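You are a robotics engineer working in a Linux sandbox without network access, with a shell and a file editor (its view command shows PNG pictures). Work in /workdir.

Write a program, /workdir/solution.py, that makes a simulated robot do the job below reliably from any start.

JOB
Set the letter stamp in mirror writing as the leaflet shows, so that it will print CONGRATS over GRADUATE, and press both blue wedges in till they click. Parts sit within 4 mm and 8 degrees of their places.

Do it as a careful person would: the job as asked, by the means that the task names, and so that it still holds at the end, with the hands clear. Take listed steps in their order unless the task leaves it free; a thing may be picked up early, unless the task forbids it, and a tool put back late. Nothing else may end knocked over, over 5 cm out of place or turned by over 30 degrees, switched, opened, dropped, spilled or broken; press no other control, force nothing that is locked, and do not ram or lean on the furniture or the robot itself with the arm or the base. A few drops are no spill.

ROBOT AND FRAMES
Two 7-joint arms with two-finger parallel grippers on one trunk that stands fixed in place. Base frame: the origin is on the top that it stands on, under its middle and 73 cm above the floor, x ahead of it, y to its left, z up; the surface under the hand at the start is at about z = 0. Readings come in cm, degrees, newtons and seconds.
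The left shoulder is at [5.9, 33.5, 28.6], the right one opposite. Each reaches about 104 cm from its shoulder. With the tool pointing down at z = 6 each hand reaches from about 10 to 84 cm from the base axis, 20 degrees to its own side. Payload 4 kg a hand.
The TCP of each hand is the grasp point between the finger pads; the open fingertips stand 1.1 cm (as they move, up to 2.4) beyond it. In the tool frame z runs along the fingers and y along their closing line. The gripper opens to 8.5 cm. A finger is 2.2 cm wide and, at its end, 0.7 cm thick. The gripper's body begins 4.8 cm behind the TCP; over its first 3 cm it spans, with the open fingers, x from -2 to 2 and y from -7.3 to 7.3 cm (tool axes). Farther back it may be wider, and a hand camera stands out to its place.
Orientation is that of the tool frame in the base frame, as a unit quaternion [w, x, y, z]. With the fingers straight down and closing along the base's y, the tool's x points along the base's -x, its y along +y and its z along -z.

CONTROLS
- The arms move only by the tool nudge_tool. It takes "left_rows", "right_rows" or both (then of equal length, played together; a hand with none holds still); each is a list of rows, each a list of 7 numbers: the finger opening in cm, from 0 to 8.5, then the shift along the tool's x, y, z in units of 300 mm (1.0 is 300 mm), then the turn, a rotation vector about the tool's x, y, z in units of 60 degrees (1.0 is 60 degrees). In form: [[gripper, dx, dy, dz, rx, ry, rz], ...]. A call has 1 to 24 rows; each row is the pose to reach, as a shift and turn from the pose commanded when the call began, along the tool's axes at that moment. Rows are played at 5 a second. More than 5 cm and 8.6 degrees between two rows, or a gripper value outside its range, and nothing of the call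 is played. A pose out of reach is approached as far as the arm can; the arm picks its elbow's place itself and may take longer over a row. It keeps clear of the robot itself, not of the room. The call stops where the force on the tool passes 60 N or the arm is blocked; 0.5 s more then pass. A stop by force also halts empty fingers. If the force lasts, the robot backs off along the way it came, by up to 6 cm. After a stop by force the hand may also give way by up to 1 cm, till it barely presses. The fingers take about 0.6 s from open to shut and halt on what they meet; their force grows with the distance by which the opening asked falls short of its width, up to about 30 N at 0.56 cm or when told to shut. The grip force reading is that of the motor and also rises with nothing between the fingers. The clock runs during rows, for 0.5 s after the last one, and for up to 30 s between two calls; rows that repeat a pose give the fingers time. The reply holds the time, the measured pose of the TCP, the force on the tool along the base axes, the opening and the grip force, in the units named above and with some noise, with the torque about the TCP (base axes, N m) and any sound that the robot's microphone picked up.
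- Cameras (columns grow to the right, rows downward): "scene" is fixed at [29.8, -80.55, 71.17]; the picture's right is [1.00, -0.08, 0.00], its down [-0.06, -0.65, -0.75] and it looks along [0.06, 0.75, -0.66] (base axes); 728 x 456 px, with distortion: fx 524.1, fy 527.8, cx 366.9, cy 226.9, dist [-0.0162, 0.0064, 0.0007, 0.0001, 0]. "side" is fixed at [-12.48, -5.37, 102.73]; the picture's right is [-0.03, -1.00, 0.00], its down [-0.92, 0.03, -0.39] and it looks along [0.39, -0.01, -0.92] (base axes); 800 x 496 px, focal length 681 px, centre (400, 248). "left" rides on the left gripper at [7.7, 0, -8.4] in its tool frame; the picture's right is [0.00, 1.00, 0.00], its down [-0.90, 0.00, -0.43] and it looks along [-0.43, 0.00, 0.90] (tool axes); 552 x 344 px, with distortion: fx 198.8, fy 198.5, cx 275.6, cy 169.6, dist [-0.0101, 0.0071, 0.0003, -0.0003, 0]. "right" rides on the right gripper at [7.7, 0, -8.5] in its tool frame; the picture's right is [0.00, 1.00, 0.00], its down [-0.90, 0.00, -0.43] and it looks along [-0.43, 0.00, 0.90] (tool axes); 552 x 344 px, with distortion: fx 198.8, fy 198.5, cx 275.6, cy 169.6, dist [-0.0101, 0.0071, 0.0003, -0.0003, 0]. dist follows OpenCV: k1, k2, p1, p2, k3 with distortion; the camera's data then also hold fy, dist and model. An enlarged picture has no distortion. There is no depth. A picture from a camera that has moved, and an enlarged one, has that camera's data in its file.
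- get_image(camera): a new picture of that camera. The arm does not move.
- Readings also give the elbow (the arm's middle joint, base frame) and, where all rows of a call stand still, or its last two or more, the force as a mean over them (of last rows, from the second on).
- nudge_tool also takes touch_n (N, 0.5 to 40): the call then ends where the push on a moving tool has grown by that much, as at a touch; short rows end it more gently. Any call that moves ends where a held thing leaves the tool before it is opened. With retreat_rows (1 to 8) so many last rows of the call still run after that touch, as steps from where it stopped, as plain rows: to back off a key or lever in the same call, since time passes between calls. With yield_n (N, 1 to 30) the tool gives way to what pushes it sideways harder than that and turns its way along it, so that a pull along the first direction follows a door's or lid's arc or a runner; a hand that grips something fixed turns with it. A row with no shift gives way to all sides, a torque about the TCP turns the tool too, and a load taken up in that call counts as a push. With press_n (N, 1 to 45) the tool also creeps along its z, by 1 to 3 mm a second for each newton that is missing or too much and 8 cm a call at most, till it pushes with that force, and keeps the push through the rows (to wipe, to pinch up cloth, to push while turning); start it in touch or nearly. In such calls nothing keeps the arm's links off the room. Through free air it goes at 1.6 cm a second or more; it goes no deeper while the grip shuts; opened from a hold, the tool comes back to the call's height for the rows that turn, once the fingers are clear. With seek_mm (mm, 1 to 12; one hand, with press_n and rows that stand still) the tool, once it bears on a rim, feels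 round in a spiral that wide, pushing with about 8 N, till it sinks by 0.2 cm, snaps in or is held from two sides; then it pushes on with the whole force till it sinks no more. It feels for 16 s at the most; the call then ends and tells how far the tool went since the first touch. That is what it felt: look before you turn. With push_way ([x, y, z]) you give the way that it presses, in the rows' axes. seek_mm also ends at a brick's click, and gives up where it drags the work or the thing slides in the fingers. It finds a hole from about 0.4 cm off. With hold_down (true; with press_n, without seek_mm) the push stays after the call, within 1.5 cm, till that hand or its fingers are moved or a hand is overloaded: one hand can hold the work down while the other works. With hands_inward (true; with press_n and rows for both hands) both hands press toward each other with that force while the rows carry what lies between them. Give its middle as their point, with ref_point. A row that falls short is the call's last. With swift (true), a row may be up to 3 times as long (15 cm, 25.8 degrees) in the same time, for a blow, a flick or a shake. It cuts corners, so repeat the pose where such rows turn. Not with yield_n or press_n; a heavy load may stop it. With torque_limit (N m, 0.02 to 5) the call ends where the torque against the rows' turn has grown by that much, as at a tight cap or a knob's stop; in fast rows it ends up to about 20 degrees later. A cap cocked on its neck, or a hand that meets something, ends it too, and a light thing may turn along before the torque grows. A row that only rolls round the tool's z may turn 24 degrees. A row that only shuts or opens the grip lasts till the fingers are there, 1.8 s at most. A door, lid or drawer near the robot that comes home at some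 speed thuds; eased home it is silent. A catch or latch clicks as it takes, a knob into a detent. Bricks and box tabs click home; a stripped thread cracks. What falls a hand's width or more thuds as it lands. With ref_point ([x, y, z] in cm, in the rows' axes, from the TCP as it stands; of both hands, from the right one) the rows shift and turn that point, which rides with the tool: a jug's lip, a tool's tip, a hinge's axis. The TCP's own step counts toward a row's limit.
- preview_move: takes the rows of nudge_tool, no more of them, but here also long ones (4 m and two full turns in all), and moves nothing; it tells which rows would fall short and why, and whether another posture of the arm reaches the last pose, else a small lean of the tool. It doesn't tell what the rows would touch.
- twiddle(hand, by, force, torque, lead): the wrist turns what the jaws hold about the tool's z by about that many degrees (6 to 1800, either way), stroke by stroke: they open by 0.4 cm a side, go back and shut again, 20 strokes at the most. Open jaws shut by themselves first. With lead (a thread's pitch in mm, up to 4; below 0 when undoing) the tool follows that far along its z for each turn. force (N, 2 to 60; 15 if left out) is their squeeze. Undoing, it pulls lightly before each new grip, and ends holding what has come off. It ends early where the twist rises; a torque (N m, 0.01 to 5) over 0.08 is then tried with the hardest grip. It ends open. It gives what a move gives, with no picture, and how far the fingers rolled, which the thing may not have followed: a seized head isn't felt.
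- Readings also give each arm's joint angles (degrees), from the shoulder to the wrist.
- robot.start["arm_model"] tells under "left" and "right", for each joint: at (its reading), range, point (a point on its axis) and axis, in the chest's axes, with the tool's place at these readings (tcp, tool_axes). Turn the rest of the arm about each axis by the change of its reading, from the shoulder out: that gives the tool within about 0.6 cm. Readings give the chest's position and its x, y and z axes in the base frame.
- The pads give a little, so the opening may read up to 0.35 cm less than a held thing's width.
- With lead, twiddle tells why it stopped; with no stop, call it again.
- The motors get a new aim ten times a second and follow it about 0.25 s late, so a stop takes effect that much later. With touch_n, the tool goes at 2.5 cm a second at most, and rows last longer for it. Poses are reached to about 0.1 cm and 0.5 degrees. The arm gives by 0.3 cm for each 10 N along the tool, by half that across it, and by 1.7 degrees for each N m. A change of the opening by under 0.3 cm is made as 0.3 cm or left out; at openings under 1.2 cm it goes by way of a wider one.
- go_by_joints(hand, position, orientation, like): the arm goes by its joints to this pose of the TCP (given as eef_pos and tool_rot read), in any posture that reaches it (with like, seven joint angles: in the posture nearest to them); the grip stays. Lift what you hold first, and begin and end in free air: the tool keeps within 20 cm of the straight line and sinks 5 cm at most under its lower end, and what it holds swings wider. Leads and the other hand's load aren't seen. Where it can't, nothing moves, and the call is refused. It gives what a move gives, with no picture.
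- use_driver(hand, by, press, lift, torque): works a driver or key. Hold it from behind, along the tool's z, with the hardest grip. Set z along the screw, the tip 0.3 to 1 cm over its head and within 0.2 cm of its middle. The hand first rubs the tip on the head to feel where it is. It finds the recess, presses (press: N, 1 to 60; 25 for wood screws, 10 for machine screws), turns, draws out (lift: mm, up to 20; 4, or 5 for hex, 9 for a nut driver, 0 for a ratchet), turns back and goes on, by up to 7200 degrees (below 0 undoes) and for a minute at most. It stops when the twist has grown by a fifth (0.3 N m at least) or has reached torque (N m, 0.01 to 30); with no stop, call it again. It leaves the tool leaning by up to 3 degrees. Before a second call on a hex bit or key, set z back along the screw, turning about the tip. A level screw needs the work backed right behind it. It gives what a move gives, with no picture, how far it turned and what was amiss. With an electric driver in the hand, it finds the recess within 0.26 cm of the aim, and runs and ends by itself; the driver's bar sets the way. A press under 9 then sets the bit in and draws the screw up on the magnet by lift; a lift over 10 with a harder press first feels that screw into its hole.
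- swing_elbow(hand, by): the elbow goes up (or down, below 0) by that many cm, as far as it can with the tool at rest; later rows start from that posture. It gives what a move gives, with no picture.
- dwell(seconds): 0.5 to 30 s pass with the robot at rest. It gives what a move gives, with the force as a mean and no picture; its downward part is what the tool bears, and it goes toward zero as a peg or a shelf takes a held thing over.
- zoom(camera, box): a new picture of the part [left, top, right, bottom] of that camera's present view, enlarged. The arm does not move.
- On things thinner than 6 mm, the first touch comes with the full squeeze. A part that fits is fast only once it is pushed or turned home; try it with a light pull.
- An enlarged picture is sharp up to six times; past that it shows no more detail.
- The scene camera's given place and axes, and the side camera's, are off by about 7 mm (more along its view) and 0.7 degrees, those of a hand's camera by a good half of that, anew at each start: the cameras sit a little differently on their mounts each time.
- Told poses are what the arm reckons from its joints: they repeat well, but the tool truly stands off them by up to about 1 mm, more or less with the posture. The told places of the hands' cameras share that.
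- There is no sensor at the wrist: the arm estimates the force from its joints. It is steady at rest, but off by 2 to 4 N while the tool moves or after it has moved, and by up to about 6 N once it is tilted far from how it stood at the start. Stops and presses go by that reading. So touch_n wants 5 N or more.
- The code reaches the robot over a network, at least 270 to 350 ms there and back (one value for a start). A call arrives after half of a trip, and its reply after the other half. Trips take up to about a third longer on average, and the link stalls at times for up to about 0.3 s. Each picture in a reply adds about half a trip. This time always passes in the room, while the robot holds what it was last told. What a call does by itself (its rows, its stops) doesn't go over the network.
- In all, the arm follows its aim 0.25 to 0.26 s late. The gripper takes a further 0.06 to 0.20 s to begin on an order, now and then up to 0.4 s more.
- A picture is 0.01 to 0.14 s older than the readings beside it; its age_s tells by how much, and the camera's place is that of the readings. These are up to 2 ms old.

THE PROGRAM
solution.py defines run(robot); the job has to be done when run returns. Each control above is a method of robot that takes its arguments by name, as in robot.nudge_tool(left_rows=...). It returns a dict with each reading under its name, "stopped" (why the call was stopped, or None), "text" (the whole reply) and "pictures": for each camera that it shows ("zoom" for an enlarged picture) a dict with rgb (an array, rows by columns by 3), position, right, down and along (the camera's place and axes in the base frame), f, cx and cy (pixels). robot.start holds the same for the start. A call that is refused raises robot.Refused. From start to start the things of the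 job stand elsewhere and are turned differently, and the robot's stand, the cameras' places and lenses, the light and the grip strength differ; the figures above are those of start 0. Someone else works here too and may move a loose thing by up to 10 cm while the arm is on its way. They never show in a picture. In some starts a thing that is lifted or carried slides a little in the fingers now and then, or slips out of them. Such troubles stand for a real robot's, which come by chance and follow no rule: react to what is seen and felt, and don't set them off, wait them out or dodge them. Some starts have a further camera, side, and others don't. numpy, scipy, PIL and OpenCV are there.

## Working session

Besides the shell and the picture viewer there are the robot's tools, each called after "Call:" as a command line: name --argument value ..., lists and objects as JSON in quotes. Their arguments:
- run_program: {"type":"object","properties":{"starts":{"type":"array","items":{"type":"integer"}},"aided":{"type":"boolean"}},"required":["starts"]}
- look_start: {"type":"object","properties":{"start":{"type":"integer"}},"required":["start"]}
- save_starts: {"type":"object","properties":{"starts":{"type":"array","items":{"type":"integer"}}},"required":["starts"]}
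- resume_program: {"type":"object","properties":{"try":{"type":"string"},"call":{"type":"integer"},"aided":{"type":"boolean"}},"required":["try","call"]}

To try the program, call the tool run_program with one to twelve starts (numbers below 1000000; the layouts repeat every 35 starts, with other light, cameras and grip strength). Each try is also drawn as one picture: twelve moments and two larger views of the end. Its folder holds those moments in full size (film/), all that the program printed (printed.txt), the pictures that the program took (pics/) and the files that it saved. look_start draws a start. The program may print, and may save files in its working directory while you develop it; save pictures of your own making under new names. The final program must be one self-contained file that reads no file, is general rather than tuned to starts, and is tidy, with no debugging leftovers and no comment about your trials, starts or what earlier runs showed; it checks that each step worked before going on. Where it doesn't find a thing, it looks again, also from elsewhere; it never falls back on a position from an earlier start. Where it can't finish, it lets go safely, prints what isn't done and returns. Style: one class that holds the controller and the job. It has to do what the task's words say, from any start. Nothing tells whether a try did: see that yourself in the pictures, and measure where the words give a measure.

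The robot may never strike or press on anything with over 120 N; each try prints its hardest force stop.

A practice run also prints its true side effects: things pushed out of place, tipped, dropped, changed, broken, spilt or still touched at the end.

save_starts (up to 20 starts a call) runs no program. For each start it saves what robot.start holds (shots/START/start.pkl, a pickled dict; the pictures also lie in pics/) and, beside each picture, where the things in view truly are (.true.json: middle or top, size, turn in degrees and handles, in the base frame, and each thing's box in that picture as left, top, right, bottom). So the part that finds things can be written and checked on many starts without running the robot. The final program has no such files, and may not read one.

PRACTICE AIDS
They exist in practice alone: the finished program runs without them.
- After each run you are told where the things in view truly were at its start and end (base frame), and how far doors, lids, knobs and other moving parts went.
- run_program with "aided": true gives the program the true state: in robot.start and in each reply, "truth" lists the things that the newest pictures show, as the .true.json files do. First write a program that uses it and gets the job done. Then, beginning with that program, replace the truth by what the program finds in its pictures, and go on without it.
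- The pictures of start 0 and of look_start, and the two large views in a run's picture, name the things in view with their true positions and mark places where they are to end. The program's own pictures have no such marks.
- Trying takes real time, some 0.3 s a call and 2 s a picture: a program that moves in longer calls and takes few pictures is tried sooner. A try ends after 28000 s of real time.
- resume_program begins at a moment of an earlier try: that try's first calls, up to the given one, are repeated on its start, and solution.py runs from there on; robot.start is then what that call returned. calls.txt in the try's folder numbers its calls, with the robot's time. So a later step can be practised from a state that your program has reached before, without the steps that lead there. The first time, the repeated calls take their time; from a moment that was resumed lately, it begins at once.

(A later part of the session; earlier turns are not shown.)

```bash
cd /workdir && sed -n 900,1336p solution.py
```

```text
    def study(self, blue, point):
        """Finds out from several sides what lies at a point, and how: face up or fallen over."""
        views = self.circle(point)
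        if not views:
            return
        self.forget([part for part in self.parts_at(point) if not self.on_holder(point)])
        kind = WEDGE if blue else max(GLYPHS, key=self.missing().__getitem__)
        fits = []
        for floor in HOLDER_TOP + np.array((-SLOT_DEPTH, 0, 1.1)) if self.on_holder(point) else [0.2]:
            level = [self.identify(view, blue, np.r_[point[:2], floor + TILE_HALF[2]]) for view in views]
            guesses = [(part.kind, part.pose) for part in level]
            guesses += [(kind, frame((*point[:2], floor + extent(kind, rest)[2]), (0, 0, yaw)) @ rest)
                        for rest in RESTS[1:] for yaw in range(0, 360, 20)]
            fits += [self.fit(views, *guess, np.repeat((0.5, 6), 3), (0.6, 0.4, 0.2)) for guess in guesses]
        fits.sort(key=lambda part: -part.score)
        fits = [self.fit(views, part.kind, part.pose, np.repeat((0.5, 6), 3)) for part in fits[:12]]
        # The pictures agree only to a millimetre or so, which must not count against a fit.
        for part in fits:
            part.score = np.mean([self.fit([view], part.kind, part.pose, np.repeat((0.1, 0.1), 3), (0.2, 0.08)).score
                                  for view in views])
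        part = max(fits, key=lambda part: part.score + 0.03 * face_up(part.pose))
        self.keep_height(views[0], part, extent(part.kind, part.pose)[2] - 0.1, np.inf)
        self.note(part)

    def parts_at(self, point):
        return [part for part in self.parts if norm(part.pose[:3, 3] - point) < 1.4]

    def note(self, part):
        """Keeps a part on the list, unless a better view of it is there."""
        if part is not None and part.score > DOUBTFUL and part.seen > 0.55:
            same = self.parts_at(part.pose[:3, 3])
            if all(old.score < part.score for old in same):
                self.forget(same)
                self.parts.append(part)

    def forget(self, parts):
        self.parts = [part for part in self.parts if not any(part is other for other in parts)]

    # ------------------------------------------------------------------ checking the holder

    def place(self, row, index):
        """The pose of a row's tile, counted from the first letter; the wedge comes after the last."""
        x = WEDGE_X if KINDS[row][index] == WEDGE else SLOT_HALF[0] - TILE_HALF[0] - index * PITCH
        return self.holder.pose @ frame((x, ROW_Y[row], TILE_HALF[2] - SLOT_DEPTH))

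    def seated(self, view, row, index):
        """The part that belongs at a place, if the picture shows it there, down and the right way round."""
        kind, target = KINDS[row][index], self.place(row, index)
        part = max((self.fit([view], kind, target @ frame((x, 0, 0)), (0.3, 0.2, 0.01, 0.3, 0.3, 5))
                    for x in (0, 0.3, -0.3)), key=lambda fit: fit.score)
        error = abs(twist(inv(target) @ part.pose))
        if kind == WEDGE:
            blue = np.nanmean(self.tints(self.sample(view, apply(part.pose, [FACE * (0.6, 0.8, 0.85)])))[1])
            return part if blue > 0.5 and all(error[[0, 1, 5]] < (0.4, 0.25, 7)) else None
        rivals = [self.likeness(view, letter, pose) for letter in GLYPHS for pose in (part.pose, part.pose @ ABOUT)]
        slant = 1 - unit(view.pose[:3, 3] - target[:3, 3])[2]
        reads = self.likeness(view, kind, part.pose) > max(rivals) - 0.04 - 0.3 * slant
        play = 0.3 if KINDS[row][index + 1] == WEDGE else 0.5
        return part if reads and part.score > DOUBTFUL and all(error[[0, 1, 5]] < (play, 0.17, 4)) else None

    def hang_over_holder(self):
        """Takes a hand's camera to where it looks down on the holder; returns that hand."""
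        options = [(hand, self.holder.pose @ upright((0, 0, height), yaw) @ frame((-6, 0, 0)))
                   for hand in SIDE for yaw in (90, 270) for height in (12, 17)]
        costs = [self.effort(hand, [pose], WIDE) + (hand != self.active) + pose[2, 3] / 10 for hand, pose in options]
        for k in np.argsort(costs):
            hand, pose = options[k]
            self.opening[hand] = WIDE
            if costs[k] < np.inf and self.travel(hand, pose):
                return hand
        raise Trouble('no hand gets over the holder')

    def inspect_holder(self):
        """Counts the parts that sit in their places, and lists whatever else lies on the holder."""
        hand = self.hang_over_holder()
        view = self.look(hand, self.holder.pose[:3, 3], 7)
        if not self.track_holder(view):
            self.find_holder()
            hand = self.hang_over_holder()
            view = self.look(hand, self.holder.pose[:3, 3], 7)
            require(self.track_holder(view), 'the holder is not where it was seen')
        self.forget(self.strays())
        found = []
        for row, kinds in enumerate(KINDS):
            parts = [self.seated(view, row, index) for index in range(len(kinds))]
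            for index in range(self.filled[row]):
                parts[index] = parts[index] or self.seated(self.look(hand, self.place(row, index)[:3, 3]), row, index)
            if not self.locked[row]:
                self.filled[row] = (parts + [None]).index(None)
                self.parts += filter(None, parts[self.filled[row]:])
            found += filter(None, parts)
            for index, part in enumerate(parts):
                if part or self.locked[row]:
                    half = half_size(kinds[index])
                    self.hide(view, part.pose if part else self.place(row, index), -half - (0.1, 0.1, 0), half + 0.1)
        studied = []
        for _ in range(2):
            for blue, point in self.spots(self.without_known(view), apply(self.holder.pose, (0, 0, 1.2)), 11):
                if self.on_holder(point) and all(norm(point - other) > 0.8 for other in studied):
                    studied.append(point)
                    self.study(blue, point)
        return len(found)

    # ------------------------------------------------------------------ planning

    @staticmethod
    def grip(yaw, lean, shift, height):
        """The tool's pose in a part's level frame, with the pads' lowest corner so high above the part's middle."""
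        tip = (shift, 0, height + 1.1 * abs(np.sin(np.radians(lean))))
        return frame(turn=(0, 0, yaw)) @ upright(tip, 0) @ frame(turn=(0, lean, 0)) @ frame((0, 0, -TIP))

    @staticmethod
    def hover(pose):
        """The pose from which the tool looks at a part before it goes in."""
        return pose @ frame((0, 0, HOVER / pose[2, 2]))

    @staticmethod
    def lifted(tool, part):
        """The tool's pose when it holds a part over a place, clear of everything that lies on the table."""
        return raised(tool, max(CARRY - part[2, 3], 2))

    def pick_effort(self, hand, part, pose, opening, width):
        """The effort of going in to a part, shutting the fingers on it alone and drawing it back."""
        effort = self.effort(hand, self.line(self.hover(pose), pose, 1.0)[::-1] + [self.hover(pose)], opening, part)
        if effort == np.inf or self.clearance([pose], width - 0.2, part)[1] < 0.02:
            return np.inf
        failures = sum(norm(twist(inv(failed) @ pose) / (1, 1, 1, 8, 8, 8)) < 1 for failed in self.failed)
        return effort + 0.3 * (hand != self.active) + failures

    def direct_plans(self, part, target):
        """Ways to take a part straight to its place."""
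        plans, width = [], 2 * TILE_HALF[1]
        turns = (0, 180) if part.kind in SYMMETRIC else (0,)
        for hand, (yaw, s), (lean, back) in itertools.product(SIDE, ((0, 1), (180, -1)), LEANS.items()):
            grip = self.grip(yaw, s * lean, s * (half_size(part.kind)[0] - back), GRIP_HEIGHT - abs(lean) / 200)
            setting = self.effort(hand, [target @ grip, self.hover(target @ grip)], 3.0, self.holder)
            for turn, spare in itertools.product(turns, SPARE) if setting < np.inf else ():
                pose = part.pose @ frame(turn=(0, 0, turn))
                cost = (setting + self.pick_effort(hand, part, pose @ grip, width + spare, width) + abs(lean) / 24
                        + SPARE[0] - spare + 5 * max(SURE - part.score, 0))
                plans.append(SimpleNamespace(cost=cost, hand=hand, part=part, pose=pose, grip=grip,
                                             opening=width + spare, width=width, rest=RESTS[0], goal=target))
        return [plan for plan in plans if plan.cost < np.inf]

    def relay_plans(self, part, target):
        """Ways to put a part down where it can be taken to its place from, the easiest first."""
        plans = []
        rest = max(RESTS, key=lambda rest: (part.pose @ inv(rest))[2, 2])
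        leans, shifts = (0, 15, -15, 25, -25, 35, -35, 45, -45, 55, -55), (0, 0.45, -0.45, 0.9, -0.9)
        for hand, yaw, lean, shift, spare in itertools.product(SIDE, range(0, 360, 90), leans, shifts, SPARE):
            height = GRIP_HEIGHT + self.slack / 5 if self.on_holder(part.pose[:3, 3]) else -0.07 - abs(lean) / 250
            grip = inv(rest) @ self.grip(yaw, lean, shift - lean / 90, height)
            relief = abs(grip[2, 1]) * (LETTER_TOP - TILE_HALF[2]) * (part.kind != WEDGE)
            grip, width = raised(grip, relief / 2), round(2 * extent(part.kind, inv(grip))[1] + relief, 2)
            rolled = None if face_up(rest) else self.rolled(part.kind, rest, grip)
            cost = (self.pick_effort(hand, part, part.pose @ grip, width + spare, width) + abs(lean) / 40 + abs(shift)
                    + SPARE[0] - spare + 5 * (rolled is None and not face_up(rest)))
            plans.append(SimpleNamespace(cost=cost, hand=hand, part=part, pose=part.pose, grip=grip, width=width,
                                         opening=width + spare, rest=rest if rolled is None else rolled))
        for plan in sorted((plan for plan in plans if plan.cost < np.inf), key=lambda plan: plan.cost)[:12]:
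            plan.goal = self.free_spot(plan, target)
            if plan.goal is not None:
                yield plan

    @staticmethod
    def rolled(kind, rest, grip):
        """How to hold a fallen part to the table so that it drops onto its next side, face upwards; or None."""
        for turn in (-90, -80, -70) if abs((rest @ grip)[1, 1]) > 0.9 else ():
            pose = frame(turn=(0, turn, 0)) @ rest
            hand = apply(raised(pose, extent(kind, pose)[2]) @ grip, hand_points(WIDE / 2))[:, 2]
            if hand.min() > 0.25 and hand[hand_points(WIDE / 2)[:, 2] < -4].min() > 1.2:
                return pose
        return None

    def free_spot(self, plan, target):
        """A pose on the open table for the part of a plan, from which it can go on to the target."""
        kind = plan.part.kind
        spots = lattice(np.arange(22, 40, 3), np.arange(-27, 28, 3), [0.4 + extent(kind, plan.rest)[2]]).reshape(-1, 3)
        beyond = np.maximum(abs(apply(inv(self.holder.pose), spots)[:, :2]) - HOLDER_HALF[:2], 0)
        free = np.min([norm(beyond, axis=1) + 1] + [norm(spots - part.pose[:3, 3], axis=1) for part in self.parts], 0)
        order = np.argsort(norm(spots - (31, plan.pose[1, 3] / 2, 0), axis=1) / 10 - np.minimum(free, 7))
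        parts = self.parts
        self.forget([plan.part])
        try:
            for spot in spots[order[:8]]:
                options = []
                for yaw in range(0, 360, 45):
                    part = SimpleNamespace(kind=kind, pose=frame(spot, (0, 0, yaw)) @ plan.rest, score=SURE)
                    cost = self.pick_effort(plan.hand, part, part.pose @ plan.grip, plan.opening, plan.width)
                    if cost < np.inf and face_up(plan.pose):
                        cost += min((onward.cost for onward in self.direct_plans(part, target)), default=np.inf)
                    options.append((cost, part.pose))
                cost, pose = min(options, key=lambda option: option[0])
                if cost < np.inf:
                    return pose
            return None
        finally:
            self.parts = parts

    def feasible(self, plan):
        """Whether there is a free path for a plan that the robot says it can follow."""
        hand, start, end = plan.hand, plan.pose @ plan.grip, plan.goal @ plan.grip
        self.use(hand)
        self.opening[hand] = plan.opening
        there = self.route(hand, self.hover(start))
        onward = self.route(hand, self.lifted(end, plan.goal), self.hover(start))
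        return there is not None and onward is not None and self.in_reach(hand, there, [start], onward, [end])

    def choose(self, kind, target):
        """The next thing to carry so that the holder gets clear and a part of this kind gets to the target."""
        wanted = [part for part in self.parts if part.kind == kind]
        movable = wanted + [other for part in wanted for other in self.parts
                            if 0 < norm((other.pose - part.pose)[:3, 3]) < 5]
        movable = movable or [part for part in self.parts if part.score < FAIR or not face_up(part.pose)]
        strays = self.strays()
        if strays:
            wanted, movable = [part for part in strays if part.kind == kind and len(strays) == 1], strays
        require(movable, f'{name(kind)} was not found')
        for self.slack in SLACKS:
            direct = [plan for part in wanted if face_up(part.pose) for plan in self.direct_plans(part, target)]
            direct.sort(key=lambda plan: plan.cost)
            relays = (plan for part in movable for plan in self.relay_plans(part, target))
            for plan in itertools.chain(direct[:8], relays):
                if self.feasible(plan):
                    return plan
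        raise Trouble(f'no way was found to grip {name(movable[0].kind)}')

    def strays(self):
        """The parts that lie on the holder out of their places, the uppermost and hindmost first."""
        back = inv(self.holder.pose)
        return sorted((part for part in self.parts if self.on_holder(part.pose[:3, 3])),
                      key=lambda part: (back @ part.pose)[:3, 3] @ (1, 0, -20))

    # ------------------------------------------------------------------ handling parts

    def pick(self, plan):
        """Looks at the plan's part once more, grips it and lifts it."""
        hand, kind = plan.hand, plan.part.kind
        self.opening[hand] = plan.opening
        require(self.travel(hand, self.hover(plan.pose @ plan.grip)), f'the hand did not get to {name(kind)}')
        if face_up(plan.pose) and not self.on_holder(plan.pose[:3, 3]):
            part = self.examine(hand, kind == WEDGE, plan.pose[:3, 3])
        else:
            part = self.fit([self.look(hand, plan.pose[:3, 3])], kind, plan.pose, np.repeat((0.03, 0.5), 3))
        self.forget([plan.part])
        self.note(part)
        require(part and part.kind == kind and part.score > DOUBTFUL, f'{name(kind)} is not where it was seen')
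        turns = (0, 180) if kind in SYMMETRIC else (0,)
        pose = min((part.pose @ frame(turn=(0, 0, turn)) for turn in turns),
                   key=lambda pose: norm(turn_of(inv(plan.pose) @ pose)))
        change = twist(inv(plan.pose) @ pose)
        require(norm(change[:3]) < 0.8 and norm(change[3:]) < 15, f'{name(kind)} lies otherwise than was seen')
        goal = pose @ plan.grip
        require(self.move(hand, goal @ frame((0, 0, -2)), touch_n=GENTLE)
                and self.move(hand, goal, 0.5, touch_n=GENTLE), f'the fingers met something on the way to {name(kind)}')
        grip = inv(pose) @ self.tool(hand)
        grip[:3, 3] -= plan.grip[:3, 1] * (plan.grip[:3, 1] @ (grip - plan.grip)[:3, 3])
        grip[:3, :3] = plan.grip[:3, :3]
        self.set_fingers(hand, 0.0)
        self.forget([part])
        self.held = SimpleNamespace(**vars(plan) | {'grip': grip, 'kind': kind})
        require(self.holding(), f'{name(kind)} was not caught between the fingers')
        self.play(hand, [raised(goal, 0.7), *self.line(raised(goal, 0.7), self.hover(goal), 2.0)])
        require(self.holding() and self.tool(hand)[2, 3] > goal[2, 3] + 3, f'{name(kind)} was not lifted')

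    def holding(self, give=0.4):
        return -give < self.state[self.held.hand + '_grip_width'] - self.held.width < 0.2

    def carry(self, goal):
        """Takes the held part to where it hangs over a pose."""
        held = self.held
        require(self.travel(held.hand, self.lifted(goal @ held.grip, goal)) and self.holding(),
                f'{name(held.kind)} did not get to its place')

    def let_go(self, hand, opening):
        """Opens the fingers and draws them back."""
        self.held = None
        self.set_fingers(hand, opening)
        self.move(hand, self.hover(self.aim[hand]))

    def put_down(self, goal):
        """Carries the held part to a pose on the table and lowers it till it meets the table."""
        held, tool = self.held, goal @ self.held.grip
        self.carry(goal)
        self.move(held.hand, raised(tool, 1.2), touch_n=GENTLE)
        self.move(held.hand, raised(tool, -0.8), 0.3, touch_n=6)
        point = (self.tool(held.hand) @ inv(held.grip))[:3, 3]
        self.let_go(held.hand, held.width + SPARE[0])
        part = self.examine(held.hand, held.kind == WEDGE, point) if face_up(held.pose) else None
        self.note(part)
        if part is None or part.score < FAIR:
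            self.study(held.kind == WEDGE, point)

    def check_grip(self):
        """Measures how the part sits between the fingers, in case it has slid."""
        held = self.held
        view = self.look(held.hand, (self.tool(held.hand) @ inv(held.grip))[:3, 3], 2.0)
        pose = view.tool @ inv(held.grip)
        part = max((self.fit([view], held.kind, pose @ frame((x, 0, 0)), (0.2, 0.1, 0.01, 0.3, 0.5, 1))
                    for x in (0, 0.3, -0.3)), key=lambda fit: fit.score)
        fits = [self.fit([view], held.kind, pose @ frame((x, 0, z), (0, pitch, 0)), (0.2, 0.1, 0.2, 1, 10, 1))
                for x in (0, 0.4, -0.4) for z in (0, -0.4) for pitch in (0, 15, -15)]
        slid = [fit for fit in fits if fit.score > max(part.score + 0.1, DOUBTFUL)
                and unit(apply(inv(fit.pose), view.pose[:3, 3]))[2] > 0.3]
        part = max(slid, key=lambda fit: fit.score, default=part)
        require(part.score > DOUBTFUL - 0.1, f'{name(held.kind)} does not sit well between the fingers')
        held.grip = inv(part.pose) @ view.tool

    def settle(self, hand, goal):
        """Moves to a pose and takes out the sideways error that the joints' friction leaves."""
        bias = np.eye(4)
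        for attempt in range(4):
            self.move(hand, goal @ bias)
            error = twist(inv(goal) @ self.tool(hand))
            if attempt == 3 or (abs(error[1]) < 0.07 and abs(error[0]) < 0.15):
                return bias
            bias = bias @ frame(-0.6 * error[:3])

    def insert(self, row, index):
        """Lowers the held part into its slot, slides a tile up to its neighbour and lets go."""
        held, hand, tile = self.held, self.held.hand, self.held.kind != WEDGE
        self.carry(self.place(row, index))
        self.clicked = False
        for lead, offset in ((0.45, 0), (0.8, 0), (0.8, 0.08), (0.8, -0.08), (0.8, 0.14), (0.8, -0.14)):
            require(self.holding(), f'{name(held.kind)} slipped out of the fingers')
            self.check_grip()
            view = self.look(hand)
            self.hide(view, view.tool @ inv(held.grip), -TILE_HALF - 0.2, TILE_HALF + 0.2)
            require(self.track_holder(view), 'the holder is not where it was seen')
            target = self.place(row, index)
            require(self.effort(hand, [raised(target @ held.grip, 0.15)], 3.0, self.holder) < np.inf,
                    f'{name(held.kind)} can not be set as it is held')
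            entry = target @ frame((-lead if tile else (0.45 - lead) / 2, offset, SLOT_DEPTH))
            self.move(hand, entry @ frame((0, 0, 1.2)) @ held.grip)
            bias = self.settle(hand, entry @ frame((0, 0, 0.3)) @ held.grip)
            self.move(hand, entry @ frame((0, 0, -SLOT_DEPTH - 0.6)) @ held.grip @ bias, 0.2, touch_n=7)
            _, across, height = (inv(target) @ self.tool(hand) @ inv(held.grip))[:3, 3]
            self.locked[row] = self.clicked and not tile
            if self.locked[row] or (height < SLOT_DEPTH / 2 and self.holding()):
                if tile:
                    self.move(hand, target @ frame((0, across, height + 0.1)) @ held.grip, 0.2)
                self.let_go(hand, 3.0)
                require(self.locked[row] or self.seated(self.look(hand, target[:3, 3], 2.5), row, index),
                        f'{name(held.kind)} is not in its place')
                self.filled[row] += 1
                return
            self.move(hand, self.lifted(target @ held.grip, target))
            require(self.holding(0.2), f'{name(held.kind)} sits askew between the fingers')
        raise Trouble(f'{name(held.kind)} does not go into its slot')

    def press_wedge(self, row):
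        """Presses a row's wedge down with the shut fingertips, harder and harder, till it clicks."""
        wedge, self.slack = self.place(row, len(ROWS[row])), SLACKS[-1]
        options = []
        for hand, yaw in itertools.product(SIDE, range(0, 360, 90)):
            pose = wedge @ upright((-0.7 if yaw % 180 else -0.9, 0, WEDGE_HALF[2] + TIP + 0.4), yaw)
            cost = (self.effort(hand, [pose, self.hover(pose)], 0.0, self.holder) + (hand != self.active)
                    + norm(turn_of(inv(self.aim[hand]) @ pose)) / 180 + yaw % 180 / 45)
            options.append((cost, hand, pose))
        for cost, hand, pose in sorted(options, key=lambda option: option[0])[:3]:
            self.opening[hand] = 0.0
            if not self.clicked and cost < np.inf and self.travel(hand, self.hover(pose)):
                self.set_fingers(hand, 0.0)
                self.move(hand, pose, touch_n=GENTLE)
                for force in (12, 20, 28, 36, 44):
                    if not self.clicked:
                        self.play(hand, [self.aim[hand]] * 6, press_n=force)
                self.move(hand, raised(self.aim[hand], 2.5), 0.25)
                self.aim[hand] = self.tool(hand)
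                self.move(hand, self.hover(pose))
        require(self.clicked, f'the wedge beside {ROWS[row]} did not click')
        self.locked[row] = True

    # ------------------------------------------------------------------ the job

    def release(self):
        """Puts what the hand holds down on the open table, and opens the fingers."""
        hand, held = self.active, self.held
        if held and self.holding():
            spot = self.free_spot(held, self.place(0, 4))
            with contextlib.suppress(Trouble):
                self.put_down(held.pose if spot is None else spot)
        if self.held and self.holding():
            self.move(hand, raised(self.aim[hand], -self.aim[hand][2, 3]), 0.5, touch_n=6)
        if self.held or self.opening[hand] == 0:
            self.let_go(hand, 3.3)

    def recover(self):
        """Frees the hand and finds out anew how everything lies."""
        point = self.aim[self.active][:3, 3]
        self.release()
        self.inspect_holder()
        self.take_stock(point)

    def advance(self, row):
        """Takes the next step in a row: carries one part, or locks the row once it is full."""
        kinds = KINDS[row]
        if self.active and self.wound(self.active):
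            self.park(self.active)
        if self.filled[row] == len(ROWS[row]):
            self.inspect_holder()
        if self.filled[row] == len(kinds) and not self.strays():
            self.press_wedge(row)
            return
        index = min(self.filled[row], len(kinds) - 1)
        target = self.place(row, index)
        plan = self.choose(kinds[index], target)
        self.failed.append(plan.pose @ plan.grip)
        self.pick(plan)
        if plan.goal is target:
            self.insert(row, index)
        else:
            self.put_down(plan.goal)

    def set_row(self, row):
        """Fills and locks a row, starting afresh from what is seen whenever a step fails."""
        steps, unsure = Counter(), False
        while not self.locked[row]:
            index = self.filled[row]
            steps[index] += 1
            require(steps[index] <= ATTEMPTS, f'the row {ROWS[row]} could not be got past part {index + 1}')
            try:
                if unsure:
                    self.recover()
                unsure = False
                self.advance(row)
            except self.troubles as trouble:
                self.report(trouble)
                unsure = True

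    def report(self, trouble):
        print(f'Trying again: {trouble}.')

    def run(self):
        try:
            self.survey()
```

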